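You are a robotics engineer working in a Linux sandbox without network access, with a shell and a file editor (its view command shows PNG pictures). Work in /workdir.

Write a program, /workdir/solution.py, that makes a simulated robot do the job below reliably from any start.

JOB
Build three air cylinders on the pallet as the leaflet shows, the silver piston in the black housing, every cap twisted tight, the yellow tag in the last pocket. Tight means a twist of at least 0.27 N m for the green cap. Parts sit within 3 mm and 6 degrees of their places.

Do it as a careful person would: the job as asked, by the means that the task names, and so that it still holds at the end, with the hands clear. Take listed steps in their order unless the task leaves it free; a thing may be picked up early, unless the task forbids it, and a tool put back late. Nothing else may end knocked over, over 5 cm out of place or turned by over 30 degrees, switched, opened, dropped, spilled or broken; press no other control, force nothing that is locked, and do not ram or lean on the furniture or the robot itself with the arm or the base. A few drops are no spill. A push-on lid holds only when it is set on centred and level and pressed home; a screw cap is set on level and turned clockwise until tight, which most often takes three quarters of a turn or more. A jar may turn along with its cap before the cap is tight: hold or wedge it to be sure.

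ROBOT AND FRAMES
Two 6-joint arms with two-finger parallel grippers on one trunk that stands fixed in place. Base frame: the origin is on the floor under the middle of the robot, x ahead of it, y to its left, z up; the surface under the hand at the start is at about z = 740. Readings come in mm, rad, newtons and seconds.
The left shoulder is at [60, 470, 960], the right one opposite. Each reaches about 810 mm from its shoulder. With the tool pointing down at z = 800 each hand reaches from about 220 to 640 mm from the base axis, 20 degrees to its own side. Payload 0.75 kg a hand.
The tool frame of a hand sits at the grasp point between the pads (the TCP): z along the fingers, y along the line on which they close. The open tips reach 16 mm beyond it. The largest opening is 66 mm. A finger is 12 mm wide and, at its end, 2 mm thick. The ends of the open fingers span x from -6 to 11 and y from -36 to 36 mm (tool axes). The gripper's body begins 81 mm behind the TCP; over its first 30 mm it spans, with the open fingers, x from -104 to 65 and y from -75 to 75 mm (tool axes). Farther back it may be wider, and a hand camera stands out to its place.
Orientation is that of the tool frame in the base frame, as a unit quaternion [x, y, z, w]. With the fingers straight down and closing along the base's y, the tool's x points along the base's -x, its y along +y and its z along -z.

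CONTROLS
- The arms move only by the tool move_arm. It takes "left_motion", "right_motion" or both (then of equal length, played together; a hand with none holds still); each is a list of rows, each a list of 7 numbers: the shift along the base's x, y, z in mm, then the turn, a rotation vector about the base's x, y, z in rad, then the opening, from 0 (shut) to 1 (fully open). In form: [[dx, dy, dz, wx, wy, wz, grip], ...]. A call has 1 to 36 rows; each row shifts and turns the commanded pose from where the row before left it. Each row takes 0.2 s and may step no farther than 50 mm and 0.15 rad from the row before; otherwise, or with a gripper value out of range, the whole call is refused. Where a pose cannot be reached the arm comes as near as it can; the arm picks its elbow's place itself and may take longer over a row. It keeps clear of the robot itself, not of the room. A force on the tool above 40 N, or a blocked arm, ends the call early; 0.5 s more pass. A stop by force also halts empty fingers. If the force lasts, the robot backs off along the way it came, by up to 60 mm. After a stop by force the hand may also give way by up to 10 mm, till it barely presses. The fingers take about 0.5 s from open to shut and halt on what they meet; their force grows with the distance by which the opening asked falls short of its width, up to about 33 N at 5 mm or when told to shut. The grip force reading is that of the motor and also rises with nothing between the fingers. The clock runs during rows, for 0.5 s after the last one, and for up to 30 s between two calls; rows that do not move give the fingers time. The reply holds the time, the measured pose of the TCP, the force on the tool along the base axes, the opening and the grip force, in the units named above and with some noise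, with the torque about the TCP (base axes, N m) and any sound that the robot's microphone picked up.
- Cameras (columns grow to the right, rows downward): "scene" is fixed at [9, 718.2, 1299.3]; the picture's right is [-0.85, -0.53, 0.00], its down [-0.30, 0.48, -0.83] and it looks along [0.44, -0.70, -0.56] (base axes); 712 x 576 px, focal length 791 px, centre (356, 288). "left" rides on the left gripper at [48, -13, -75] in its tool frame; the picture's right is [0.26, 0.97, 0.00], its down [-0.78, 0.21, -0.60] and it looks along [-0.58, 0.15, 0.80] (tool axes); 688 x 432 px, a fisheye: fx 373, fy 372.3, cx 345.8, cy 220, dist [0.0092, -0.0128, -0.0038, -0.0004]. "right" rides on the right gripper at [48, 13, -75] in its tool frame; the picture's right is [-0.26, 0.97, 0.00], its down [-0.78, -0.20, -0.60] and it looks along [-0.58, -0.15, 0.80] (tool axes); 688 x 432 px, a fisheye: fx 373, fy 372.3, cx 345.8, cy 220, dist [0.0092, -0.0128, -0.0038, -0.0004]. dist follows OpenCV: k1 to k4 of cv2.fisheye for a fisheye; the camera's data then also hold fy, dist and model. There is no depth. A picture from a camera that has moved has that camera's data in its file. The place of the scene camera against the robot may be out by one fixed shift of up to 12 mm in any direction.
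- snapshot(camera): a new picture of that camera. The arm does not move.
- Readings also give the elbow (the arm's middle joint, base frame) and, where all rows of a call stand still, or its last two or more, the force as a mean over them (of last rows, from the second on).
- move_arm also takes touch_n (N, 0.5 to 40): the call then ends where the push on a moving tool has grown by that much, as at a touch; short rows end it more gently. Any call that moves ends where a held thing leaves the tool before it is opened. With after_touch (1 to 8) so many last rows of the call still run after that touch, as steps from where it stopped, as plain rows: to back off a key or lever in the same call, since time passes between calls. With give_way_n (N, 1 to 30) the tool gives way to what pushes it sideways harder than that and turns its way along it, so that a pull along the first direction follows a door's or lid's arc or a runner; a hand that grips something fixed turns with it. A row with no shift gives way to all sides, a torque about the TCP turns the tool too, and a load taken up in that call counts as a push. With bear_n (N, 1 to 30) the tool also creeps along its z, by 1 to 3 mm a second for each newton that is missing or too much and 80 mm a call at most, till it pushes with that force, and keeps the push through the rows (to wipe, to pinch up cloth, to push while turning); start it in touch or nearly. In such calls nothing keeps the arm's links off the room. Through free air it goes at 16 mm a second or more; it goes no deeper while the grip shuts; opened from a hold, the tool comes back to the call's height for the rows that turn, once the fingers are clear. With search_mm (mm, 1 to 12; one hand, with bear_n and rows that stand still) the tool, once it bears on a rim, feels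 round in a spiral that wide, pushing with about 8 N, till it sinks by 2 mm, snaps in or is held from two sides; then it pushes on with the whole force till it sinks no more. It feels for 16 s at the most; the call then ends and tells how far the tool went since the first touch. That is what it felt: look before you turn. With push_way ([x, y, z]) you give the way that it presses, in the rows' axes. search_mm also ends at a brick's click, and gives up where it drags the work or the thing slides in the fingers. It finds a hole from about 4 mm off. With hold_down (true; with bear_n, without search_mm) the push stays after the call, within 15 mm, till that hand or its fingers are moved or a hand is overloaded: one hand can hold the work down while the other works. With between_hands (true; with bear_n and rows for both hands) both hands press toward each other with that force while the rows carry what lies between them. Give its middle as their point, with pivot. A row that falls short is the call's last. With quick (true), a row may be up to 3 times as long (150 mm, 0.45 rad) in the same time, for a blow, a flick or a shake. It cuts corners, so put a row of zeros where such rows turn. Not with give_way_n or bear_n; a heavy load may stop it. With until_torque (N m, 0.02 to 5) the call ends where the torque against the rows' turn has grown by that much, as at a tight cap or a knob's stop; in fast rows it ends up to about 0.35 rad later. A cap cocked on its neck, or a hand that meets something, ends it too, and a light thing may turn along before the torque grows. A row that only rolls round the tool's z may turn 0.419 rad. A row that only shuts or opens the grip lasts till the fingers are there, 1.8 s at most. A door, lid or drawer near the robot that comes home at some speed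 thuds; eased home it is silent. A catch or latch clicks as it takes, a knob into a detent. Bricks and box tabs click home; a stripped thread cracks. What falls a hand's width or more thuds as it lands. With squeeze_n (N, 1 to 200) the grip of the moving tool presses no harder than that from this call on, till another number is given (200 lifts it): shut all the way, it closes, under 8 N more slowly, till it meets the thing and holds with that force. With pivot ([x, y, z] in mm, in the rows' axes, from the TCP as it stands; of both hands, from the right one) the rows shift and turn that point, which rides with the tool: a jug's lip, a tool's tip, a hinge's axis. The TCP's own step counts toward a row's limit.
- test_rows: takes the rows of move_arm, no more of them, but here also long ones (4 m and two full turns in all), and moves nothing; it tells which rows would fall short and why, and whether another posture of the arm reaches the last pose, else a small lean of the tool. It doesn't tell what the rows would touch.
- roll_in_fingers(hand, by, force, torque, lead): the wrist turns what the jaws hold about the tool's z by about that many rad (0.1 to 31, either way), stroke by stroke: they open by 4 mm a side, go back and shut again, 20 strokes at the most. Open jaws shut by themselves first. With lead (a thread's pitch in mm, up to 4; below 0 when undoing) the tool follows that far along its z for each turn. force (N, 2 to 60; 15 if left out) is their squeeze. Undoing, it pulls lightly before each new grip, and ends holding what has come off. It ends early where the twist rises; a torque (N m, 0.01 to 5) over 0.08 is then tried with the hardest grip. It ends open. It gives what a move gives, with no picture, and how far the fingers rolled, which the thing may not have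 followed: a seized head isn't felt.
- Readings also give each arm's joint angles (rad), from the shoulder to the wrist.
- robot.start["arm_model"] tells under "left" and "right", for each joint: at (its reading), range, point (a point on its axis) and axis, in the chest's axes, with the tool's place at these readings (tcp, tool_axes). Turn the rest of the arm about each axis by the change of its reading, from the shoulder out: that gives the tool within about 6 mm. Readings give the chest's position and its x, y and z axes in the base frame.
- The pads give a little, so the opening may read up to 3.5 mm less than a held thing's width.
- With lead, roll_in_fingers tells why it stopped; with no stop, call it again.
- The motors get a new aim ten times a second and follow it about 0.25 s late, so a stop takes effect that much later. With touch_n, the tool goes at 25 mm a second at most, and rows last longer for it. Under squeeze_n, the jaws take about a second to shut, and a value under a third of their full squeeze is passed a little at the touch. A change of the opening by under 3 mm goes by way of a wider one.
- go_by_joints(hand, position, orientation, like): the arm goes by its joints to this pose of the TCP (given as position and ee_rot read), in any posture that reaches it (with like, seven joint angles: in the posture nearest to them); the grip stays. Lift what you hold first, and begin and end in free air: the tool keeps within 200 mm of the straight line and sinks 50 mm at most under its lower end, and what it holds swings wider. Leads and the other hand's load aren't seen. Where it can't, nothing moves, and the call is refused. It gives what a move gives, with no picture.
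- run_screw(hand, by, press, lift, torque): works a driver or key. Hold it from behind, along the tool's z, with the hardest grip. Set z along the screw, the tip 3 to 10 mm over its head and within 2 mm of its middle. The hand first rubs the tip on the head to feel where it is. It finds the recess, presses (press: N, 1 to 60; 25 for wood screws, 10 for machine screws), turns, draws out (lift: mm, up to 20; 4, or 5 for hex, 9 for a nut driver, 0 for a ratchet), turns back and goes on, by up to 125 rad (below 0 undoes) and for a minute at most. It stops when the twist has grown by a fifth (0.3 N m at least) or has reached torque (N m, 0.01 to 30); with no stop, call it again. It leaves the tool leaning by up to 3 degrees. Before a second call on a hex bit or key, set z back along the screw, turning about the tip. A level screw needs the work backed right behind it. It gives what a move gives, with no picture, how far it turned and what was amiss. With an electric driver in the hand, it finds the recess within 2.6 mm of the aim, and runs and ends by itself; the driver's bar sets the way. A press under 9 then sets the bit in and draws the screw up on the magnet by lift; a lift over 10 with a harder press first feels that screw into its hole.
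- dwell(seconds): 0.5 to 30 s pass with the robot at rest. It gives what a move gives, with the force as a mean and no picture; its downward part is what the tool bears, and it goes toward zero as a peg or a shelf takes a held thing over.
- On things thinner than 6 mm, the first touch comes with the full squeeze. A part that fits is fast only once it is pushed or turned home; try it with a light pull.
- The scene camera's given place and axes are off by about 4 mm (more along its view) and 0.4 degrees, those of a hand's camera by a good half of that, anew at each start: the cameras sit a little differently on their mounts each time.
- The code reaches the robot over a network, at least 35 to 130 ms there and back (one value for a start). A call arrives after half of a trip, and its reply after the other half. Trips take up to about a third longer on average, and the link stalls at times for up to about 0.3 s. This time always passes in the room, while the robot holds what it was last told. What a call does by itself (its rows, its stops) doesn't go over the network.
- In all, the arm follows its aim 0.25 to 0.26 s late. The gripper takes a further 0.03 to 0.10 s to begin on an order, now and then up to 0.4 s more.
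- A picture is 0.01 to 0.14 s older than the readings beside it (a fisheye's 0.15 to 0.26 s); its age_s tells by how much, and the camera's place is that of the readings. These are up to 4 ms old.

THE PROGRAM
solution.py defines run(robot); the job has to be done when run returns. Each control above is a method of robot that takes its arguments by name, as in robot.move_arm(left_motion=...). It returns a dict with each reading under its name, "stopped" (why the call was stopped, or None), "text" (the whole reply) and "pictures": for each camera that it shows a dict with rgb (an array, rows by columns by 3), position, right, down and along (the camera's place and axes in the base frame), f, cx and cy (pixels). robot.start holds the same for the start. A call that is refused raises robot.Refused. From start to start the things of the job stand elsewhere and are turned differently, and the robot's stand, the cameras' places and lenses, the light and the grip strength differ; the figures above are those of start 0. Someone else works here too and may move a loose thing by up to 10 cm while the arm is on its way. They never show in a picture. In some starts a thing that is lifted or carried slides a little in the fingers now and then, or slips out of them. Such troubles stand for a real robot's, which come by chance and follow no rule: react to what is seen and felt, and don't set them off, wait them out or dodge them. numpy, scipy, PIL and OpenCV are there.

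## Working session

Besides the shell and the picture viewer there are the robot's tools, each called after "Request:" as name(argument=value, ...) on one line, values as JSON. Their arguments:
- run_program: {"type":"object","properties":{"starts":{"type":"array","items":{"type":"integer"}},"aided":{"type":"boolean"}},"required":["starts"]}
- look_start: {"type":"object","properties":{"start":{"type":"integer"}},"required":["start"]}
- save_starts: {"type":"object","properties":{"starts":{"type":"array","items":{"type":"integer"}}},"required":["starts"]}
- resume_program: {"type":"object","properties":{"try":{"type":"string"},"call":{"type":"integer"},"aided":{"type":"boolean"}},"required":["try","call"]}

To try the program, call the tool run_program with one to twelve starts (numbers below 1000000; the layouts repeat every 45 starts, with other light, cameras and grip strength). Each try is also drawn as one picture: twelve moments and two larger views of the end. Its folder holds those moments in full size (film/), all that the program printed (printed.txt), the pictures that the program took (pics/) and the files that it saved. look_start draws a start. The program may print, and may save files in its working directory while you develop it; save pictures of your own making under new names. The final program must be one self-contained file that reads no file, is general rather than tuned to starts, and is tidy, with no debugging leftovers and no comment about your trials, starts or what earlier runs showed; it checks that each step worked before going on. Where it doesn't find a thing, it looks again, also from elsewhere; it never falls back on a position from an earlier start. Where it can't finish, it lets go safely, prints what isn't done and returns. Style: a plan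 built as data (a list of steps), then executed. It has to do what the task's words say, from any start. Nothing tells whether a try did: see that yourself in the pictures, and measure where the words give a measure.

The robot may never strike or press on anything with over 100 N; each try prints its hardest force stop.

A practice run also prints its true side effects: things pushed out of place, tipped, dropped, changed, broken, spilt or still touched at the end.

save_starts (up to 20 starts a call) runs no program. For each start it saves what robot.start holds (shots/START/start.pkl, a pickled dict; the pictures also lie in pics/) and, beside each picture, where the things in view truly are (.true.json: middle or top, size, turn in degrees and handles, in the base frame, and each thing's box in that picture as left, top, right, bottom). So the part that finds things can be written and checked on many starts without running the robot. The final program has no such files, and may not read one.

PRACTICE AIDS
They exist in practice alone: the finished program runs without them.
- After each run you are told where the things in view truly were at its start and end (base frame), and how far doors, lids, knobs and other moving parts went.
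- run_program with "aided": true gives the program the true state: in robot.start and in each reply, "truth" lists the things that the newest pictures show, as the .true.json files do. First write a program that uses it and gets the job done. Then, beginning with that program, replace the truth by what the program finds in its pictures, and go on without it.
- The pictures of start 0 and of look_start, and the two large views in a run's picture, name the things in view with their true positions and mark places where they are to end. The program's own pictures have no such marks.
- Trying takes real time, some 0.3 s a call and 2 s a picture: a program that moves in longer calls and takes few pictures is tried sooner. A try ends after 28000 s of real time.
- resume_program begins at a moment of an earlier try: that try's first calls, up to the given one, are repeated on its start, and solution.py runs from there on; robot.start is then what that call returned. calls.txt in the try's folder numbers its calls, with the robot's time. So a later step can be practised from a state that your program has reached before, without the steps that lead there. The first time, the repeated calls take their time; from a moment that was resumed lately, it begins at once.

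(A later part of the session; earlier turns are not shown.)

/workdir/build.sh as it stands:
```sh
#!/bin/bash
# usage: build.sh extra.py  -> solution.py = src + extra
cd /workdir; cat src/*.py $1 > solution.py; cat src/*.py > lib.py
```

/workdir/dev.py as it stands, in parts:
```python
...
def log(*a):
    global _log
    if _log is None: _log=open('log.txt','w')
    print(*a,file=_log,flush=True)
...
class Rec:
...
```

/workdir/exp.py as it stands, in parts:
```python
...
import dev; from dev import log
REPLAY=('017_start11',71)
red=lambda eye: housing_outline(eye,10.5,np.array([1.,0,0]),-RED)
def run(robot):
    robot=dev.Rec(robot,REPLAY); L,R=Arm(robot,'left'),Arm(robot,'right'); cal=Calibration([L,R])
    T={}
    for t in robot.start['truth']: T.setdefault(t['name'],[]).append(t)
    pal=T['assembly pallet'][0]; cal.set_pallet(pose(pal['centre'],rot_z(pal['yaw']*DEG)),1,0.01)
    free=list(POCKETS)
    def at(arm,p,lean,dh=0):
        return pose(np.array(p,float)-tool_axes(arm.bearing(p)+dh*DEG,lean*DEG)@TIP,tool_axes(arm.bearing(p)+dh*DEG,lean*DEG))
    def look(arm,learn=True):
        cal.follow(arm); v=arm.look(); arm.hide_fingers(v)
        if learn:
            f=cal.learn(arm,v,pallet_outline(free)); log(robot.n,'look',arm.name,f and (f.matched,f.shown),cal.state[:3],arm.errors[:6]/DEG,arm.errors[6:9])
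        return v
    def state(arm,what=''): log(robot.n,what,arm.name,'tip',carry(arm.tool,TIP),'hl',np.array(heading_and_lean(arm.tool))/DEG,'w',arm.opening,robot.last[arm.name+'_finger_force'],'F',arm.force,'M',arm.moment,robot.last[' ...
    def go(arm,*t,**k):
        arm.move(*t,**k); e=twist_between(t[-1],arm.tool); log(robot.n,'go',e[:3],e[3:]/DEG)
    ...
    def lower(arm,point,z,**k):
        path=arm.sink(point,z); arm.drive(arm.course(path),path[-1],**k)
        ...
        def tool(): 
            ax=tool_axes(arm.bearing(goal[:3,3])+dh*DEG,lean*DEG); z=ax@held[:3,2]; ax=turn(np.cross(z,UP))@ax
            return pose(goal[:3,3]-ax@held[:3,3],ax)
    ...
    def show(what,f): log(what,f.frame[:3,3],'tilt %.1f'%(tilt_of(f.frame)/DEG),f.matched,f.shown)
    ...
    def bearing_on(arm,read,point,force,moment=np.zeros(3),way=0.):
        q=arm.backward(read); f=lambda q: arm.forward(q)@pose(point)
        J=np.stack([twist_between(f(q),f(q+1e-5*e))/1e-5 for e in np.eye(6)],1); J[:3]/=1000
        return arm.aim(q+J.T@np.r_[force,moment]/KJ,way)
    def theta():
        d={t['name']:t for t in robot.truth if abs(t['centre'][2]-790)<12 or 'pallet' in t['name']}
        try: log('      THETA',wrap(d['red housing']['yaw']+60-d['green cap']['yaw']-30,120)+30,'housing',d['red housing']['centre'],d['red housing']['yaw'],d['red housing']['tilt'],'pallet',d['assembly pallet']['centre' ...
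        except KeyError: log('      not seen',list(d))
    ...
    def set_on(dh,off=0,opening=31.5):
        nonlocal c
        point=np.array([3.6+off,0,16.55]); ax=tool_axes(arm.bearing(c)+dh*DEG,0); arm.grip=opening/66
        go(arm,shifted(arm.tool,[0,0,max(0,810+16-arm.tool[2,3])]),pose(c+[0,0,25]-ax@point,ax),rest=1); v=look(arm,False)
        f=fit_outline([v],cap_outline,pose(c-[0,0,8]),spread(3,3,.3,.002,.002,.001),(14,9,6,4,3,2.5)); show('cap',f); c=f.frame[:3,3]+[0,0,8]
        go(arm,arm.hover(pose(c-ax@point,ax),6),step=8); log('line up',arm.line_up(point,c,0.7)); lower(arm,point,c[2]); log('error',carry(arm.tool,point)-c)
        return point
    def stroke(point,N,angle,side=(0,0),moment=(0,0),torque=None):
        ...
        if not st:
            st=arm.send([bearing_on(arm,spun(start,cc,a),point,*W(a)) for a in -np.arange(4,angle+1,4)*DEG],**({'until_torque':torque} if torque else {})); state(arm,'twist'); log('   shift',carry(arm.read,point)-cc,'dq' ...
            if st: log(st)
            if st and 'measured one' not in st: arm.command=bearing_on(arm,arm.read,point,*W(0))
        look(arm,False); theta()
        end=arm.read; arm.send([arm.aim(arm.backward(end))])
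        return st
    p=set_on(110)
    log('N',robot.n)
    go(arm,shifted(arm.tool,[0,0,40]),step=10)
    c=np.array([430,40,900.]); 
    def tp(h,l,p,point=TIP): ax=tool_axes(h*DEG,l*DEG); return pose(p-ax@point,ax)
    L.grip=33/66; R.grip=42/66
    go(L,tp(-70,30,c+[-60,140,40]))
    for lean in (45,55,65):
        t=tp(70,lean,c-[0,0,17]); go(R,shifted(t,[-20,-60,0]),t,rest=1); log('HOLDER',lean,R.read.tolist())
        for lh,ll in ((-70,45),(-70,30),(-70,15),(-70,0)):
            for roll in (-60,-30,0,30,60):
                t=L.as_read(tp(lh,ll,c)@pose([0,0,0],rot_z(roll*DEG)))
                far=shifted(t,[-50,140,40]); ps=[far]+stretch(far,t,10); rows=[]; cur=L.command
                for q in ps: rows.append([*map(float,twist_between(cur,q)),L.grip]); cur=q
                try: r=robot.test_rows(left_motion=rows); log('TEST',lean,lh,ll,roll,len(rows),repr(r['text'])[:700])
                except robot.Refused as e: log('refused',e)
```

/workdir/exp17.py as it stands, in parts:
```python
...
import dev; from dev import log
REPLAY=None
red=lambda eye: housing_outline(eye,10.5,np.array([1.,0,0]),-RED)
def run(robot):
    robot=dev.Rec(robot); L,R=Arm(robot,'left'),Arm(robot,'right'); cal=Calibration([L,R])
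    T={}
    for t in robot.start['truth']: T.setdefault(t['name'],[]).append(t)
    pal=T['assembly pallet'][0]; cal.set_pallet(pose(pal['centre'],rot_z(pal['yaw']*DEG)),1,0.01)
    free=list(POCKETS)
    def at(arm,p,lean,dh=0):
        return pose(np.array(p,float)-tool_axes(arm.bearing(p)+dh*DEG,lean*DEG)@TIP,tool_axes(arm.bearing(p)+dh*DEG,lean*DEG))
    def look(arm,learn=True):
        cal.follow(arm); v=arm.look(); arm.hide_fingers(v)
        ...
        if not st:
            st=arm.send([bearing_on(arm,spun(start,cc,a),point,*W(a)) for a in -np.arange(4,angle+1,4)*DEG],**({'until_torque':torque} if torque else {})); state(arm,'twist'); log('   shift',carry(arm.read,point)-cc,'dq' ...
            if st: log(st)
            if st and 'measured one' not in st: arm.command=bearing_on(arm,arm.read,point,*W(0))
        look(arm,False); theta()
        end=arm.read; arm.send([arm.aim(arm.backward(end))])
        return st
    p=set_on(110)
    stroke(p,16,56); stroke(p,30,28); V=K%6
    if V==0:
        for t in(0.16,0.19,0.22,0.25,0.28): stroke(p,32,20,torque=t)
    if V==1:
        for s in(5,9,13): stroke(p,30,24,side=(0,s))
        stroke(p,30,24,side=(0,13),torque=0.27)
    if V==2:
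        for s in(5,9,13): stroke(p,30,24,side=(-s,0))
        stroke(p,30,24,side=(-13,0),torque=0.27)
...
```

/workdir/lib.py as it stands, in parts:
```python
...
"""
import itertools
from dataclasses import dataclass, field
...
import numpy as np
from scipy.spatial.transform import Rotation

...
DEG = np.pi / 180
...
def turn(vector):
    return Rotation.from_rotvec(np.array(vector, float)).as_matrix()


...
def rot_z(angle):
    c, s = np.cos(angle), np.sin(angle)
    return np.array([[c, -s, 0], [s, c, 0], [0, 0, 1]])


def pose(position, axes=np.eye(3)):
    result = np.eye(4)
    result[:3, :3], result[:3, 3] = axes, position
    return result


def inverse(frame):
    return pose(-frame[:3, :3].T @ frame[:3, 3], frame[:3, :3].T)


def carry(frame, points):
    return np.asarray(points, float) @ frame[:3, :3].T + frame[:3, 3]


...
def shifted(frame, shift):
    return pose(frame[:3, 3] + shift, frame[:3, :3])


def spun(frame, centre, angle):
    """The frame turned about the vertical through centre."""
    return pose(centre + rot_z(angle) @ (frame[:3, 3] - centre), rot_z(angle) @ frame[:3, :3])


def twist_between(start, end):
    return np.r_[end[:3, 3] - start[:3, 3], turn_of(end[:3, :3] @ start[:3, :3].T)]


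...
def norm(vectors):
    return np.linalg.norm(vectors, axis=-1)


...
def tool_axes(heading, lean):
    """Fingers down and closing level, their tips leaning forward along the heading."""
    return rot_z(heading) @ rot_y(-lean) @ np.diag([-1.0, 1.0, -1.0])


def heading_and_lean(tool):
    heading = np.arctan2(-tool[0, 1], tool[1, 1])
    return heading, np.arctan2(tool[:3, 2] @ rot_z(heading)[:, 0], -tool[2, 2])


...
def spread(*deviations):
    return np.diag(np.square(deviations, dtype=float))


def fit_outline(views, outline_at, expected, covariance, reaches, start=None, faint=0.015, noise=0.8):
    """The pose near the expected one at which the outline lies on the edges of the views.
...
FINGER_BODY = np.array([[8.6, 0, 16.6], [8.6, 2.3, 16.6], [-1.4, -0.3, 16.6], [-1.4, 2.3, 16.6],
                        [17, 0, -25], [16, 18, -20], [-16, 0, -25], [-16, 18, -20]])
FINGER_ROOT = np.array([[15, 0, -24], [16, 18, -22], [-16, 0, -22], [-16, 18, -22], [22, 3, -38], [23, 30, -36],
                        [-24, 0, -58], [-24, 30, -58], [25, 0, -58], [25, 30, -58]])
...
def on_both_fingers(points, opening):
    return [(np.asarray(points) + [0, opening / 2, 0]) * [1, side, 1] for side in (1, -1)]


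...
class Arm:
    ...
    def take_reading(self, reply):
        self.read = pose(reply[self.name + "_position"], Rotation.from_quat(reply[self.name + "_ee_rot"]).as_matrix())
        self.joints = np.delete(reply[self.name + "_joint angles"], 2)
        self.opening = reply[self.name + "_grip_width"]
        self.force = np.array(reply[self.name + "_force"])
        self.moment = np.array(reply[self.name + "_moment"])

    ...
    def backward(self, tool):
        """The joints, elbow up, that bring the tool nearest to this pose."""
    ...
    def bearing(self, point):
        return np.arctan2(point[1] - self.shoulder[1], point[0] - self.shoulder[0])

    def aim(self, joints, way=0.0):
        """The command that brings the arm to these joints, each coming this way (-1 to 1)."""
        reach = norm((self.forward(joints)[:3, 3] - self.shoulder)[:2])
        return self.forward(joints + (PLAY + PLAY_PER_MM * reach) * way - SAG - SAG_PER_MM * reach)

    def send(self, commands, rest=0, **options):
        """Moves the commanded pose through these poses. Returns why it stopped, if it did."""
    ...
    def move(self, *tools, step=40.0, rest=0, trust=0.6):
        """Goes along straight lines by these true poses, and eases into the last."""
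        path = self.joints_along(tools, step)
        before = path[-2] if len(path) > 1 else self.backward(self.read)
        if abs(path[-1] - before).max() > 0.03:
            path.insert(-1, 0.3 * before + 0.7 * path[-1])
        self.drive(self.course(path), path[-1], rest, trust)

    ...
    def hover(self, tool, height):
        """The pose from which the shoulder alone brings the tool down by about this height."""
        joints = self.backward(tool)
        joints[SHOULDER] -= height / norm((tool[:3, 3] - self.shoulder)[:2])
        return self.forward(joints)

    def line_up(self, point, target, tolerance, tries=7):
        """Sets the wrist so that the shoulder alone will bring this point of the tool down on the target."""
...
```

View /workdir/runs/019_start11/film.png

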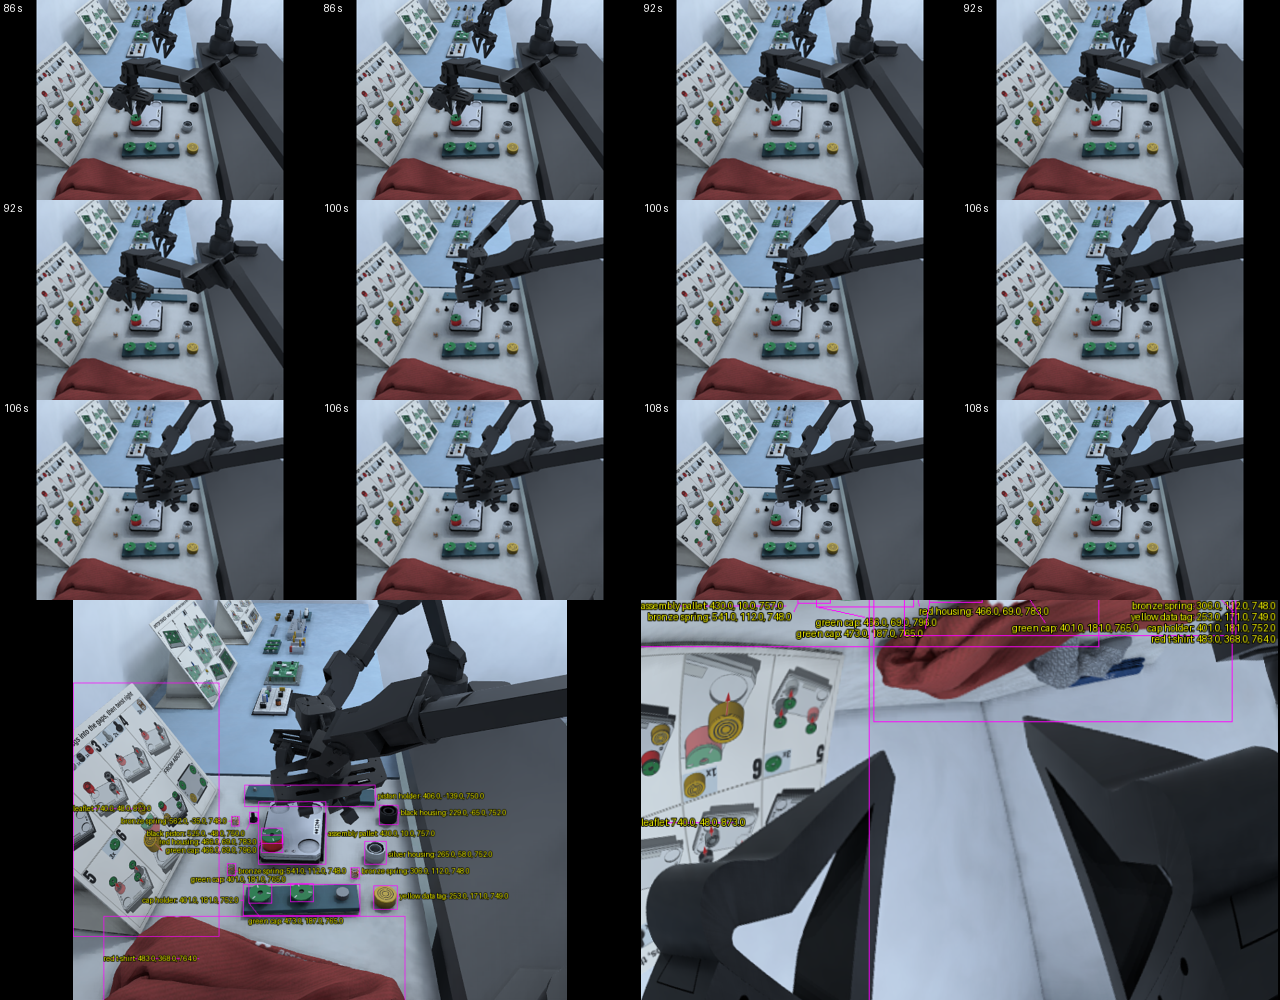

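```bash
cd /workdir && cat > src/f_room.py <<'E'
# ---------------------------------------------------------------------------- room to move

def box_corners(x, y, z):
    return np.array(list(itertools.product(x, y, z)), float)


class Hull:
    """A convex body, as points along its edges and as its bounding planes."""

    def __init__(self, corners, step=7.0):
        hull = ConvexHull(corners)
        edges = {tuple(sorted(pair)) for face in hull.simplices for pair in itertools.combinations(face, 2)}
        self.planes = hull.equations
        self.points = np.concatenate([np.linspace(corners[a], corners[b], int(2 + norm(corners[a] - corners[b]) / step))
                                      for a, b in edges])

    def distance(self, points):
        return (points @ self.planes[:, :3].T + self.planes[:, 3]).max(1).min()


@functools.lru_cache(None)
def hand_hulls(side, opening):
    """The fingers, their seats, the rail, the motor, both cameras and the wrist, in the tool's frame."""
    seat = box_corners((-20, 20), (0, 28), (-78, -58))
    fingers = [Hull(body, 4.0) for part in (FINGER_BODY, FINGER_ROOT, seat) for body in on_both_fingers(part, opening)]
    rail = np.r_[box_corners((-18, 18), (-75, 75), (-101, -78)), box_corners((-33, 33), (-30, 30), (-101, -78))]
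    bodies = [rail, box_corners((-60, 15), (-16, 16), (-137, -100)), box_corners((-110, -58), (-25, 25), (-142, -100)),
              box_corners((30, 65), (-24 * side, -2 * side), (-96, -73)), box_corners((-35, 35), (-35, 35), (-230, -140))]
    return fingers + [Hull(body, 12.0) for body in bodies]


@functools.lru_cache(None)
def hand_points(side, opening):
    return np.concatenate([hull.points for hull in hand_hulls(side, opening)])


@dataclass
class Block:
    """Something that stands in the way: an upright box with rounded corners, or a cylinder."""
    centre: np.ndarray
    top: float
    radius: float = 0.0
    half: tuple = (0.0, 0.0)
    yaw: float = 0.0

    def distance(self, points):
        beyond = abs((points[:, :2] - self.centre[:2]) @ rot_z(self.yaw)[:2, :2]) - self.half
        aside = norm(np.maximum(beyond, 0)) + np.minimum(beyond.max(1), 0) - self.radius
        above = points[:, 2] - self.top
        return (np.hypot(np.maximum(aside, 0), np.maximum(above, 0)) + np.minimum(np.maximum(aside, above), 0)).min()
E
sed -i 's/^import itertools/import functools\nimport itertools/; s/^from scipy.spatial.transform import Rotation/from scipy.spatial import ConvexHull\nfrom scipy.spatial.transform import Rotation/' src/a_geometry.py; ./build.sh exp.py
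cat > pair.py <<'E'
from lib import *
np.set_printoptions(precision=0,suppress=True,linewidth=250)
def holder(h,l,c=np.zeros(3),low=776.5):
    ax=tool_axes(h,l); corner=np.array([8.6 if l>0 else -1.4,0,16.55]); 
    p=np.r_[c[:2],low]+rot_z(h)[:,0]*np.sign(l)*3
    return pose(p-ax@corner,ax)
def twister(h,l,c=np.zeros(3)):
    ax=tool_axes(h,l); return pose(np.r_[c[:2],800]-ax@[8.6 if l>0 else -1.4,0,16.55],ax)
def apart(sa,oa,A,sb,ob,B):
    d=[]
    for (s1,o1,X,s2,o2,Y) in((sa,oa,A,sb,ob,B),(sb,ob,B,sa,oa,A)):
        P=hand_points(s1,o1); P=carry(inverse(Y)@X,P[P[:,2]<-20]); d+=[h.distance(P) for h in hand_hulls(s2,o2)]
    return min(d)
if __name__=='__main__':
  D=np.arange(0,360,15)
  print('holder=right, twister=left; cols = twister heading - holder heading'); print('        ',D.astype(float))
  for lh in(40,45,50,55,62,-35,-40):
    for lt in(-45,-35,-25,-15,-1,15,30,45,55):
        A=holder(0,lh*DEG); row=[]
        for d in D:
            B=twister(d*DEG,lt*DEG); ang=np.arccos(A[:3,2]@B[:3,2])/DEG
            row.append(apart(-1,40,A,1,33,B) if ang>62 else -99)
        if max(row)>5: print('%4d %4d'%(lh,lt),' '.join('%4d'%r if r>-99 else '   .' for r in row))
E
python3 pair.py
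```

```text
holder=right, twister=left; cols = twister heading - holder heading
         [  0.  15.  30.  45.  60.  75.  90. 105. 120. 135. 150. 165. 180. 195. 210. 225. 240. 255. 270. 285. 300. 315. 330. 345.]
  40   55    .    .    .    .    .    .  -13  -13   -7   -6   -4    0    5    0   -4   -6   -7  -13  -13    .    .    .    .    .
  45  -45    7    2   -2   -5   -6  -12    .    .    .    .    .    .    .    .    .    .    .    .    .  -12   -6   -5   -2    2
  45   45    .    .    .    .    .    .    .  -13   -6   -5   -4    0    5    0   -4   -5   -6  -13    .    .    .    .    .    .
  45   55    .    .    .    .    .    .  -13  -12   -7   -5   -2    2    7    2   -2   -5   -7  -12  -13    .    .    .    .    .
  50  -45    9    4    0   -4   -6   -9  -13    .    .    .    .    .    .    .    .    .    .    .  -13   -9   -6   -4    0    4
  50  -35    7    2   -2   -5   -6   -7    .    .    .    .    .    .    .    .    .    .    .    .    .   -7   -6   -5   -2    2
  50  -25    5    0   -3   -5   -6    .    .    .    .    .    .    .    .    .    .    .    .    .    .    .   -6   -5   -3    0
  50   45    .    .    .    .    .    .  -12   -9   -6   -4   -1    2    8    2   -1   -4   -6   -9  -12    .    .    .    .    .
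  50   55    .    .    .    .    .    .  -12   -9   -6   -3    0    5   10    5    0   -3   -6   -9  -12    .    .    .    .    .
  55  -45   12    6    2   -1   -4   -6  -12    .    .    .    .    .    .    .    .    .    .    .  -12   -6   -4   -1    2    6
  55  -35   10    4    0   -1   -4   -6    .    .    .    .    .    .    .    .    .    .    .    .    .   -6   -4   -1    0    4
  55  -25    8    2   -1   -2   -4   -6    .    .    .    .    .    .    .    .    .    .    .    .    .   -6   -4   -2   -1    2
  55   45    .    .    .    .    .    .  -12   -6   -4   -1    0    5   11    5    0   -1   -4   -6  -12    .    .    .    .    .
  55   55    .    .    .    .    .    .  -12   -6   -4    0    2    7   12    7    2    0   -4   -6  -12    .    .    .    .    .
  62  -45   14    9    4    3    0   -4   -7    .    .    .    .    .    .    .    .    .    .    .   -7   -4    0    3    4    9
  62  -35   13    8    3    3    0   -3   -5    .    .    .    .    .    .    .    .    .    .    .   -5   -3    0    3    3    8
  62  -25   11    6    2    2    0   -1   -3    .    .    .    .    .    .    .    .    .    .    .   -3   -1    0    2    2    6
  62  -15   10    3    2    2    0   -3  -13    .    .    .    .    .    .    .    .    .    .    .  -13   -3    0    2    2    3
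  62   30    .    .    .    .    .    .   -2   -1    0    2    3    5   12    5    3    2    0   -1   -2    .    .    .    .    .
  62   45    .    .    .    .    .    .   -7   -3    0    3    4    8   14    8    4    3    0   -3   -7    .    .    .    .    .
  62   55    .    .    .    .    .  -11   -9   -4    1    4    6   10   15   10    6    4    1   -4   -9  -11    .    .    .    .
 -40  -45    .    .    .    .    .    .    .  -13   -6   -4   -3    1    5    1   -3   -4   -6  -13    .    .    .    .    .    .
 -40   55    6    1   -2   -4   -6  -13  -12    .    .    .    .    .    .    .    .    .    .    .  -12  -13   -6   -4   -2    1
```

```bash
cd /workdir && python3 - <<'E'
s=open('exp17.py').read()
s=s.replace("REPLAY=None","REPLAY=('017_start11',71)").replace("dev.Rec(robot)","dev.Rec(robot,REPLAY)")
i=s.index("    stroke(p,16,56)")
s=s[:i]+'''    log('N',robot.n)
    stroke(p,16,60); p=set_on(120,0,33); stroke(p,30,40)
    go(L,shifted(L.tool,[0,0,30]),step=10); away=shifted(L.tool,[30,70,40]); go(L,away)
    P=np.array([8.6,0,16.55]); ax=tool_axes(53*DEG,65*DEG); R.grip=0
    t=pose(c-ax@P,ax); go(R,shifted(t,[-40,-50,80]),shifted(t,[-6,-8,20]),rest=1); v=look(R,False)
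    f=fit_outline([v],cap_outline,pose(c-[0,0,8]),spread(3,3,.3,.002,.002,.001),(14,9,6,4,3,2.5)); show('cap R',f); cr=f.frame[:3,3]+[0,0,8]
    go(R,R.hover(pose(cr-ax@P,ax),6),step=8); log('line up',R.line_up(P,cr,0.7)); lower(R,P,cr[2]); log('error',carry(R.tool,P)-cr); look(R,False); state(R,'touch')
    r0=R.read; log('N',robot.n)
    for N2 in (12,22,30):
        p=set_on(118,0,33)
        R.send([bearing_on(R,r0,P,[0,0,-N2*k]) for k in(0.4,0.8,1)],rest=2); state(R,'presser')
        stroke(p,30,20); stroke(p,30,20); R.take_reading(robot.last); state(R,'presser'); look(R,False); robot.snapshot(camera='scene')
        R.send([bearing_on(R,r0,P,[0,0,-5])])
    go(L,shifted(L.tool,[0,0,30]),step=10); go(L,away); go(R,shifted(R.tool,[0,0,30]),step=10); look(R,False); theta()
'''
open('exp.py','w').write(s)
E
./build.sh exp.py
```

```text
(no output)
```

Request:
resume_program(try="017_start11", call=71, aided=true)

```text
start 11: the program ran to its end; ended at 189 s after 82 calls; force stops 0; side effects: none; picture: runs/020_start11/film.png
truly, at the start (base frame, mm): assembly pallet middle [430.0, 10.0, 757.0], turned -90.0 degrees; red housing middle [329.0, -8.0, 752.0], turned 13.0 degrees; black piston middle [387.0, -200.0, 750.0], turned 124.0 degrees; bronze spring middle [541.0, 112.0, 748.0], turned 105.0 degrees; black housing middle [229.0, -65.0, 752.0], turned -88.0 degrees; silver piston middle [456.0, -130.0, 764.0], turned 48.0 degrees; bronze spring middle [562.0, -35.0, 748.0], turned 103.0 degrees; silver housing middle [265.0, 58.0, 752.0], turned -74.0 degrees; black piston middle [525.0, -48.0, 750.0], turned -96.0 degrees; bronze spring middle [306.0, 112.0, 748.0], turned 174.0 degrees; yellow data tag middle [253.0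, 171.0, 749.0], turned -92.0 degrees; green cap middle [329.0, 176.0, 765.0], turned -86.0 degrees; green cap middle [401.0, 181.0, 765.0], turned -86.0 degrees; green cap middle [473.0, 187.0, 765.0], turned -86.0 degrees; cap holder middle [401.0, 181.0, 752.0], turned -86.0 degrees; red t-shirt middle [483.0, 368.0, 764.0]
truly, at the end (base frame, mm): assembly pallet middle [431.0, 9.0, 757.0], turned -91.0 degrees; red housing middle [466.0, 67.0, 783.0], turned -24.0 degrees; bronze spring middle [541.0, 112.0, 748.0], turned 105.0 degrees; black housing middle [229.0, -65.0, 752.0], turned -88.0 degrees; bronze spring middle [562.0, -35.0, 748.0], turned 103.0 degrees; silver housing middle [265.0, 58.0, 752.0], turned -74.0 degrees; bronze spring middle [306.0, 112.0, 748.0], turned 174.0 degrees; yellow data tag middle [253.0, 171.0, 749.0], turned -92.0 degrees; green cap middle [466.0, 67.0, 796.0], turned -158.0 degrees; green cap middle [401.0, 181.0, 765.0], turned -86.0 degrees; green cap middle [473.0, 187.0, 765.0], turned -86.0 degrees; cap holder middle [401.0, 181.0, 752.0], turned -86.0 degrees; piston holder middle [406.0, -139.0, 750.0], turned -92.0 degrees; red t-shirt middle [483.0, 368.0, 764.0]; leaflet middle [740.0, 48.0, 873.0], turned -95.0 degrees
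```

```bash
cd /workdir && sed -n '/^N 71/,$p' runs/020_start11/log.txt | cut -c1-220
```

```text
N 71
STROKE 16 60 (0, 0) (0, 0) None
72 pressed left tip [465.61  69.52 801.52] hl [65.47 -0.16] w 31.6 0.4 F [ 4.1 -4.3 14.5] M [ 0.11  0.11 -0.01] None
73 twist left tip [465.18  69.05 801.4 ] hl [ 6.1  -0.81] w 31.6 0.4 F [-6.2  2.7 14.7] M [ 0.16 -0.06  0.08] None
   shift [-0.98  0.16 -1.21] dq [ -3.49  11.98   8.35   2.09  -3.59 -15.62]
      THETA 55.0 housing [465.0, 69.0, 783.0] 24.0 0 pallet [430.0, 10.0, 757.0] -90.0
76 go [ 0.11  1.99 -1.88] [ 0.36  0.4  -0.28]
cap [465.4   70.66 791.85] tilt 0.0 69 70
78 go [ 0.59 -0.8   1.08] [-0.33 -0.34  0.25]
line up True
error [ 0.15 -0.71  1.44]
STROKE 30 40 (0, 0) (0, 0) None
81 pressed left tip [465.39  70.56 801.04] hl [75.58 -0.14] w 33.1 0.3 F [-9.6  9.1 26.6] M [-0.3  -0.01  0.05] None
82 twist left tip [464.19  69.8  800.97] hl [37.1  -0.48] w 33.1 0.0 F [-2.1  1.4 29. ] M [0.09 0.35 0.23] None
   shift [-1.84 -0.49 -0.92] dq [ -5.39  46.74  21.03  -1.18  -1.8  -34.16]
      THETA 64.0 housing [464.0, 70.0, 783.0] -5.0 0 pallet [430.0, 10.0, 757.0] -90.0
85 go [-1.18 -0.12 -1.3 ] [ 0.1   0.04 -0.04]
86 go [ 0.7  -0.84  0.19] [ 0.01 -0.05 -0.01]
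87 go [-1.82 -0.14 -1.  ] [-0.43  0.39  0.19]
cap R [466.51  71.86 792.52] tilt 0.0 36 76
89 go [-0.04  0.44  0.51] [ 0.05  0.03 -0.07]
line up False
error [-0.07  0.07  0.44]
98 touch right tip [467.58  73.49 806.24] hl [53.18 64.36] w 0.0 25.5 F [-2.  -4.4  3.6] M [ 0.03 -0.06  0.07] None
N 98
99 go [-0.03  0.01  0.02] [-0.06 -0.2  -0.18]
cap [464.38  70.74 791.8 ] tilt 0.0 42 73
101 go [0.99 0.24 2.64] [-0.09 -0.11  0.17]
line up True
error [ 0.24 -0.14  1.31]
104 presser right tip [468.54  72.89 804.99] hl [53.12 63.7 ] w 0.0 25.1 F [ 1.2 -1.6 11.7] M [ 0.24 -0.25  0.05] None
STROKE 30 20 (0, 0) (0, 0) None
105 pressed left tip [464.26  70.29 800.96] hl [73.69 -0.22] w 32.8 0.1 F [-5.5  5.  29.5] M [-0.05 -0.09 -0.03] None
106 twist left tip [464.11  70.68 800.66] hl [55.96 -0.29] w 32.8 0.2 F [-7.2  4.9 29.7] M [ 0.   -0.01  0.38] None
   shift [-0.85 -0.42 -1.01] dq [ -2.91  47.23  19.52  -2.64   2.61 -42.46]
      THETA 74.0 housing [465.0, 69.0, 783.0] -13.0 0 pallet [430.0, 10.0, 757.0] -90.0
STROKE 30 20 (0, 0) (0, 0) None
109 pressed left tip [464.33  70.62 800.75] hl [56.06 -0.14] w 32.6 0.0 F [-7.1  5.5 28.9] M [-0.34 -0.14 -0.01] None
110 twist left tip [465.1   73.26 800.67] hl [38.19 -0.25] w 33.2 1.1 F [-6.2  5.5 28.9] M [-0.11  0.04  0.29] None
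   shift [ 0.78  2.49 -0.72] dq [  2.33  53.03   8.88  -1.23   7.46 -36.09]
      THETA 74.0 housing [464.0, 69.0, 783.0] -19.0 0 pallet [430.0, 10.0, 757.0] -90.0
112 presser right tip [466.79  74.28 804.68] hl [53.21 63.64] w 0.0 25.6 F [-2.9 -1.6 12.5] M [ 0.12  0.04 -0.06] None
116 go [-0.9   0.82 -3.29] [ 0.28  0.49 -0.2 ]
cap [464.47  70.76 791.79] tilt 0.0 38 69
118 go [1.89 1.71 2.17] [0.09 0.03 0.23]
line up True
error [ 0.23 -1.76  1.37]
122 presser right tip [469.45  72.33 804.57] hl [53.11 63.55] w 0.0 25.4 F [ 2.9  3.9 23.3] M [ 0.07 -0.01 -0.1 ] None
STROKE 30 20 (0, 0) (0, 0) None
123 pressed left tip [464.4   68.73 800.69] hl [73.76 -1.07] w 32.9 0.1 F [ 9.1 -8.7 33. ] M [0.09 0.24 0.04] None
124 twist left tip [466.16  73.41 800.43] hl [55.04 -0.98] w 32.9 0.2 F [-6.4  6.4 29.4] M [-0.25 -0.2   0.18] None
   shift [ 1.14  3.93 -1.33] dq [  3.21  52.37   8.88  -2.89   6.59 -19.82]
      THETA 74.0 housing [467.0, 68.0, 783.0] -20.0 1 pallet [431.0, 9.0, 757.0] -91.0
STROKE 30 20 (0, 0) (0, 0) None
127 pressed left tip [466.88  72.89 800.68] hl [55.04 -0.57] w 32.8 0.2 F [ 5.2 -5.5 30.5] M [0.04 0.06 0.02] None
128 twist left tip [470.21  76.69 800.65] hl [36.15 -0.79] w 32.8 0.1 F [-6.5  6.8 28.6] M [-0.42 -0.12  0.14] None
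   shift [ 2.97  4.04 -2.32] dq [  6.23  43.56  22.19  -2.78  -0.14 -15.17]
      THETA 74.0 housing [466.0, 67.0, 783.0] -21.0 1 pallet [431.0, 9.0, 757.0] -91.0
130 presser right tip [469.38  71.91 804.49] hl [53.02 63.58] w 0.0 25.3 F [ 0.8  0.5 24.2] M [-0.06  0.1  -0.09] None
134 go [-0.08  0.5  -1.99] [0.24 0.17 0.04]
cap [466.43  68.62 791.85] tilt 0.0 37 69
136 go [-0.74  0.07  0.4 ] [0.09 0.02 0.06]
line up True
error [ 0.37 -0.51  2.83]
138 presser right tip [469.36  71.17 804.35] hl [52.88 63.44] w 0.0 25.6 F [ 1.4  2.2 32.5] M [ 0.46 -0.26 -0.03] None
STROKE 30 20 (0, 0) (0, 0) None
139 pressed left tip [466.76  68.82 800.73] hl [73.44 -0.08] w 33.2 0.5 F [-0.3  0.7 30.1] M [-0.18 -0.15 -0.01] None
140 twist left tip [467.69  71.6  800.57] hl [55.8  -0.25] w 32.9 1.0 F [-1.5  2.5 31. ] M [0.11 0.11 0.34] None
   shift [ 0.56  3.02 -2.71] dq [  3.49  44.61  19.67  -3.24  -1.27 -38.71]
      THETA 75.0 housing [466.0, 67.0, 783.0] -22.0 0 pallet [431.0, 9.0, 757.0] -91.0
STROKE 30 20 (0, 0) (0, 0) None
143 pressed left tip [467.48  71.51 800.55] hl [55.96 -0.09] w 32.7 0.0 F [-5.4  5.4 26.5] M [-0.36 -0.15  0.03] None
144 twist left tip [469.71  74.66 800.57] hl [37.35 -0.19] w 33.2 1.3 F [-5.5  6.7 27.9] M [-0.32 -0.01  0.19] None
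   shift [ 2.07  2.89 -0.41] dq [  4.69  51.73  12.78  -1.6    6.68 -20.74]
      THETA 74.0 housing [466.0, 67.0, 783.0] -24.0 0 pallet [431.0, 9.0, 757.0] -91.0
146 presser right tip [468.82  71.52 804.17] hl [53.11 63.07] w 0.0 25.8 F [ 0.4  1.1 33.6] M [ 0.14  0.01 -0.04] None
150 go [-1.16 -0.22 -2.89] [ 0.07  0.15 -0.03]
151 go [ 0.4   0.15 -0.31] [-0.25 -0.02 -0.  ]
152 go [ 1.42 -0.58  2.67] [ 0.09 -0.03 -0.35]
      THETA 74.0 housing [466.0, 67.0, 783.0] -24.0 0 pallet [431.0, 9.0, 757.0] -91.0
```

```bash
cd /workdir && python3 - <<'E'
s=open('exp17.py').read()
s=s.replace("REPLAY=None","REPLAY=('017_start11',71)").replace("dev.Rec(robot)","dev.Rec(robot,REPLAY)")
i=s.index("    stroke(p,16,56)")
s=s[:i]+'''    log('N',robot.n)
    go(L,shifted(L.tool,[0,0,70]),step=20)
    c=np.array([322,-15,740.]); arm.grip=33/66
    for lean,dh,roll,N,rebase in((0,15,0,30,0),(0,15,0,30,2),(0,15,0,15,2),(0,15,1,30,0),(0,15,1,30,2),(0,15,-1,30,0),(0,15,-1,30,2),(0,55,0,30,0),(0,55,0,30,2),(0,100,0,30,2),(30,15,0,30,2)):
        point=np.array([8.6 if lean else 3.6,0,16.55]); ax=tool_axes(arm.bearing(c)+dh*DEG,lean*DEG); ax=turn(rot_z(arm.bearing(c)+dh*DEG)[:,0]*roll*DEG)@ax
        t=pose(c-ax@point,ax); arm.move(shifted(arm.tool,[0,0,8]),shifted(t,[0,0,10]),rest=1); lower(arm,point,740)
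        start=arm.read; rl=lambda: np.arcsin(arm.tool[2,1])/DEG
        log('TEST',lean,dh,roll,N,rebase,'roll %.2f'%rl())
        arm.send([bearing_on(arm,start,point,[0,0,-N*k]) for k in(0.4,0.8,1)],rest=1); log('   roll %.2f'%rl(),'Mx %.2f'%(arm.moment@rot_z(heading_and_lean(start)[0])[:,0]),arm.force)
        for k in range(rebase):
            start=shifted(arm.read,[0,0,0]); arm.send([bearing_on(arm,start,point,[0,0,-N])],rest=1); log('   roll %.2f'%rl(),'Mx %.2f'%(arm.moment@rot_z(heading_and_lean(start)[0])[:,0]),arm.force)
        cc=carry(start,point)
        for a in(3,6,10,16,24):
            st=arm.send([bearing_on(arm,spun(start,cc,-a*DEG),point,[0,0,-N])]); log('   ',a,'Mz %.2f'%arm.moment[2],'Fz %.0f'%arm.force[2],'turned %.1f'%(twist_between(start,arm.read)[5]/DEG),carry(arm.read,point)-cc,'roll %.2f'%rl(),st or '')
        arm.send([arm.aim(arm.backward(arm.read))])
'''
open('exp.py','w').write(s)
E
./build.sh exp.py
```

```text
(no output)
```

Request:
resume_program(try="017_start11", call=71, aided=true)

```text
start 11: the program ran to its end; ended at 217 s after 114 calls; force stops 6, the hardest at 46 N; side effects: none; picture: runs/021_start11/film.png
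truly, at the start (base frame, mm): assembly pallet middle [430.0, 10.0, 757.0], turned -90.0 degrees; red housing middle [329.0, -8.0, 752.0], turned 13.0 degrees; black piston middle [387.0, -200.0, 750.0], turned 124.0 degrees; bronze spring middle [541.0, 112.0, 748.0], turned 105.0 degrees; black housing middle [229.0, -65.0, 752.0], turned -88.0 degrees; silver piston middle [456.0, -130.0, 764.0], turned 48.0 degrees; bronze spring middle [562.0, -35.0, 748.0], turned 103.0 degrees; silver housing middle [265.0, 58.0, 752.0], turned -74.0 degrees; black piston middle [525.0, -48.0, 750.0], turned -96.0 degrees; bronze spring middle [306.0, 112.0, 748.0], turned 174.0 degrees; yellow data tag middle [253.0, 171.0, 749.0], turned -92.0 degrees; green cap middle [329.0, 176.0, 765.0], turned -86.0 degrees; green cap middle [401.0, 181.0, 765.0], turned -86.0 degrees; green cap middle [473.0, 187.0, 765.0], turned -86.0 degrees; cap holder middle [401.0, 181.0, 752.0], turned -86.0 degrees; red t-shirt middle [483.0, 368.0, 764.0]
truly, at the end (base frame, mm): assembly pallet middle [430.0, 10.0, 757.0], turned -90.0 degrees; red housing middle [465.0, 69.0, 783.0], turned 29.0 degrees; black piston middle [387.0, -200.0, 750.0], turned 124.0 degrees; bronze spring middle [541.0, 112.0, 748.0], turned 105.0 degrees; black housing middle [229.0, -65.0, 752.0], turned -88.0 degrees; silver piston middle [456.0, -130.0, 764.0], turned 48.0 degrees; bronze spring middle [562.0, -35.0, 748.0], turned 103.0 degrees; silver housing middle [265.0, 58.0, 752.0], turned -74.0 degrees; black piston middle [525.0, -48.0, 750.0], turned -96.0 degrees; bronze spring middle [306.0, 112.0, 748.0], turned 174.0 degrees; yellow data tag middle [253.0, 171.0, 749.0], turned -92.0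 degrees; green cap middle [465.0, 69.0, 796.0], turned -31.0 degrees; green cap middle [401.0, 181.0, 765.0], turned -86.0 degrees; green cap middle [473.0, 187.0, 765.0], turned -86.0 degrees; piston holder middle [406.0, -139.0, 750.0], turned -92.0 degrees; cap holder middle [401.0, 181.0, 752.0], turned -86.0 degrees
```

```bash
cd /workdir && sed -n '/^N 71/,$p' runs/021_start11/log.txt | cut -c1-150
```

```text
N 71
72 go [-1.6   1.31 -2.19] [ 0.12  0.23 -0.09]
TEST 0 15 0 30 0 roll 0.20
   roll 0.09 Mx -0.38 [ 2.9 -6.2 31.9]
    3 Mz 0.41 Fz 31 turned -0.0 [-0.06 -0.05 -0.3 ] roll -0.06 
    6 Mz 0.38 Fz 33 turned -3.1 [-0.42  0.65 -0.39] roll 0.06 
    10 Mz 0.25 Fz 31 turned -8.5 [-0.71  2.16 -0.46] roll 0.03 
    16 Mz 0.56 Fz 36 turned -12.1 [-0.5   2.71 -0.56] roll 0.07 
    24 Mz 0.33 Fz 37 turned -21.5 [-0.82  5.52 -0.12] roll -0.06 
TEST 0 15 0 30 2 roll 0.16
   roll 0.16 Mx -0.39 [ 4.6 -9.3 29.8]
   roll 0.16 Mx -0.36 [ 3.  -6.  29.8]
   roll 0.16 Mx -0.33 [ 2.8 -5.7 31. ]
    3 Mz 0.27 Fz 30 turned -0.2 [0.07 0.09 0.  ] roll 0.01 
    6 Mz 0.53 Fz 32 turned -2.5 [ 0.    0.55 -0.09] roll 0.18 
    10 Mz 0.41 Fz 30 turned -6.9 [-0.14  1.55 -0.08] roll 0.01 
    16 Mz 0.34 Fz 34 turned -13.8 [-0.07  3.    0.05] roll 0.06 
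    24 Mz -0.02 Fz 0 turned -19.0 [-0.42  4.85  0.38] roll -0.04 stopped in row 1 (left hand): the force on the tool passed its limit at 45 N (the rea
TEST 0 15 0 15 2 roll 0.03
   roll -0.01 Mx 0.23 [ 0.5 -1.7 14.9]
   roll 0.03 Mx 0.30 [ 4.4 -9.3 14.9]
   roll 0.03 Mx 0.30 [ 3.3 -8.2 15.6]
    3 Mz 0.17 Fz 17 turned -1.9 [-0.23  0.52 -0.09] roll 0.07 
    6 Mz 0.21 Fz 18 turned -4.7 [-0.71  1.07  0.02] roll 0.09 
    10 Mz 0.16 Fz 19 turned -8.3 [-0.79  2.31 -0.06] roll 0.09 
    16 Mz 0.24 Fz 21 turned -14.1 [-1.25  3.97  0.17] roll -0.08 
    24 Mz 0.29 Fz 24 turned -21.4 [-0.86  5.73  0.29] roll -0.25 
TEST 0 15 1 30 0 roll 1.27
   roll 0.75 Mx -0.43 [-0.1  1.1 33.3]
    3 Mz 0.24 Fz 31 turned -0.7 [ 0.12 -0.27 -0.3 ] roll 0.74 
    6 Mz 0.15 Fz 29 turned -4.0 [ 1.13 -0.79 -0.32] roll 0.67 
    10 Mz 0.24 Fz 30 turned -7.7 [ 1.83 -1.6  -0.32] roll 0.56 
    16 Mz 0.24 Fz 28 turned -13.3 [ 3.42 -2.65 -0.35] roll 0.52 
    24 Mz 0.35 Fz 26 turned -20.8 [ 4.38 -4.37 -0.37] roll 0.44 
TEST 0 15 1 30 2 roll 1.15
   roll 0.70 Mx -0.40 [-1.3  2.6 29.8]
   roll 0.70 Mx -0.51 [-3.5  8.6 31.4]
   roll 0.70 Mx -0.50 [-3.1  7.8 32.2]
    3 Mz 0.14 Fz 31 turned -1.2 [ 0.37 -0.16 -0.11] roll 0.21 
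    6 Mz 0.24 Fz 31 turned -3.9 [ 1.16 -0.58 -0.22] roll 0.26 
    10 Mz 0.19 Fz 29 turned -8.0 [ 2.28 -1.47 -0.23] roll 0.15 
    16 Mz 0.27 Fz 28 turned -13.3 [ 3.4  -2.36 -0.34] roll 0.10 
    24 Mz 0.34 Fz 25 turned -21.1 [ 4.18 -3.77 -0.06] roll 0.03 
TEST 0 15 -1 30 0 roll -0.81
   roll -0.40 Mx 0.45 [-0.2  1.  30.3]
    3 Mz 0.09 Fz 30 turned -2.5 [-0.21  0.59 -0.5 ] roll -0.49 
    6 Mz 0.23 Fz 35 turned -5.3 [-0.4   1.52 -0.68] roll -0.33 
    10 Mz 0.14 Fz 34 turned -8.9 [-0.95  2.51 -0.36] roll -0.40 
    16 Mz -0.04 Fz 1 turned -11.4 [-1.06  3.46 -0.24] roll -0.47 stopped in row 1 (left hand): the force on the tool passed its limit at 45 N (the rea
    24 Mz 0.02 Fz 3 turned -21.2 [-1.32  6.42  0.  ] roll -0.90 stopped in row 2 (left hand): the force on the tool passed its limit at 40 N (the read
TEST 0 15 -1 30 2 roll -0.92
   roll -0.61 Mx 0.46 [-0.2  0.6 31.6]
   roll -0.35 Mx 0.53 [ 2.5 -5.3 31.8]
   roll -0.35 Mx 0.55 [ 2.7 -6.6 31.8]
    3 Mz 0.09 Fz 30 turned -2.5 [-0.41  0.48  0.1 ] roll -0.02 
    6 Mz 0.22 Fz 37 turned -4.5 [-0.55  0.98  0.11] roll -0.11 
    10 Mz 0.19 Fz 35 turned -8.6 [-0.78  2.19  0.02] roll -0.18 
    16 Mz -0.07 Fz 2 turned -11.6 [-0.85  3.68  0.34] roll -0.15 stopped in row 1 (left hand): the force on the tool passed its limit at 43 N (the rea
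    24 Mz 0.00 Fz 3 turned -21.6 [-1.42  6.41  0.59] roll -0.64 stopped in row 2 (left hand): the force on the tool passed its limit at 41 N (the read
TEST 0 55 0 30 0 roll 0.24
   roll 0.13 Mx -0.34 [ 2.7 -4.4 32.1]
    3 Mz 0.25 Fz 30 turned -1.6 [ 0.41 -0.13 -0.2 ] roll 0.11 
    6 Mz 0.32 Fz 31 turned -3.7 [ 0.59  0.8  -0.29] roll 0.07 
    10 Mz 0.54 Fz 30 turned -6.4 [ 0.83  1.17 -0.29] roll 0.04 
    16 Mz 0.42 Fz 31 turned -12.8 [ 1.34  1.88 -0.3 ] roll 0.07 
    24 Mz 0.22 Fz 29 turned -21.8 [ 3.72  2.38 -0.21] roll 0.00 
TEST 0 55 0 30 2 roll 0.71
   roll 0.69 Mx -0.40 [ 0.4 -2.2 30.9]
   roll 0.69 Mx -0.42 [ 1.1 -2.5 30.3]
   roll 0.69 Mx -0.40 [ 1.1 -1.  31.9]
    3 Mz 0.12 Fz 29 turned -2.2 [ 0.88  0.57 -0.19] roll 0.42 
    6 Mz 0.18 Fz 29 turned -4.7 [ 1.71  0.63 -0.19] roll 0.39 
    10 Mz 0.16 Fz 30 turned -9.0 [ 2.84  0.38 -0.21] roll 0.36 
    16 Mz 0.16 Fz 28 turned -14.6 [ 4.73  0.94 -0.21] roll 0.06 
    24 Mz 0.41 Fz 27 turned -20.8 [ 6.22  1.39 -0.22] roll 0.01 
TEST 0 100 0 30 2 roll 0.59
   roll 0.59 Mx -0.25 [ 5.1 -8.4 28.2]
   roll 0.66 Mx -0.29 [ 3.  -5.8 29.4]
   roll 0.55 Mx -0.28 [ 2.3 -4.  30.4]
    3 Mz 0.11 Fz 29 turned -2.3 [ 0.32  0.59 -0.01] roll 0.84 
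    6 Mz 0.23 Fz 31 turned -4.6 [ 1.28  0.78 -0.02] roll 0.70 
    10 Mz 0.13 Fz 30 turned -8.5 [2.22 1.61 0.19] roll 0.83 
    16 Mz 0.18 Fz 29 turned -14.6 [ 3.65  3.15 -0.01] roll 0.81 
    24 Mz 0.10 Fz 29 turned -22.4 [5.67 4.48 0.19] roll 0.99 
TEST 30 15 0 30 2 roll 0.33
   roll 0.01 Mx 0.13 [ 1.4 -4.4 27.3]
   roll 0.03 Mx -0.15 [ 0.1 -1.1 26.7]
   roll 0.03 Mx -0.14 [ 0.3 -0.8 28. ]
    3 Mz 0.31 Fz 32 turned -2.0 [-0.03  0.33 -0.1 ] roll -0.18 
    6 Mz 0.31 Fz 37 turned -5.1 [-0.33  1.04 -0.11] roll -0.19 
    10 Mz 0.36 Fz 38 turned -9.2 [-0.59  1.83 -0.21] roll -0.22 
    16 Mz 0.10 Fz 3 turned -11.4 [-0.44  2.6   0.19] roll -0.27 stopped in row 1 (left hand): the force on the tool passed its limit at 46 N (the read
    24 Mz 0.25 Fz 36 turned -24.9 [-1.21  3.98 -0.31] roll -0.09 
```

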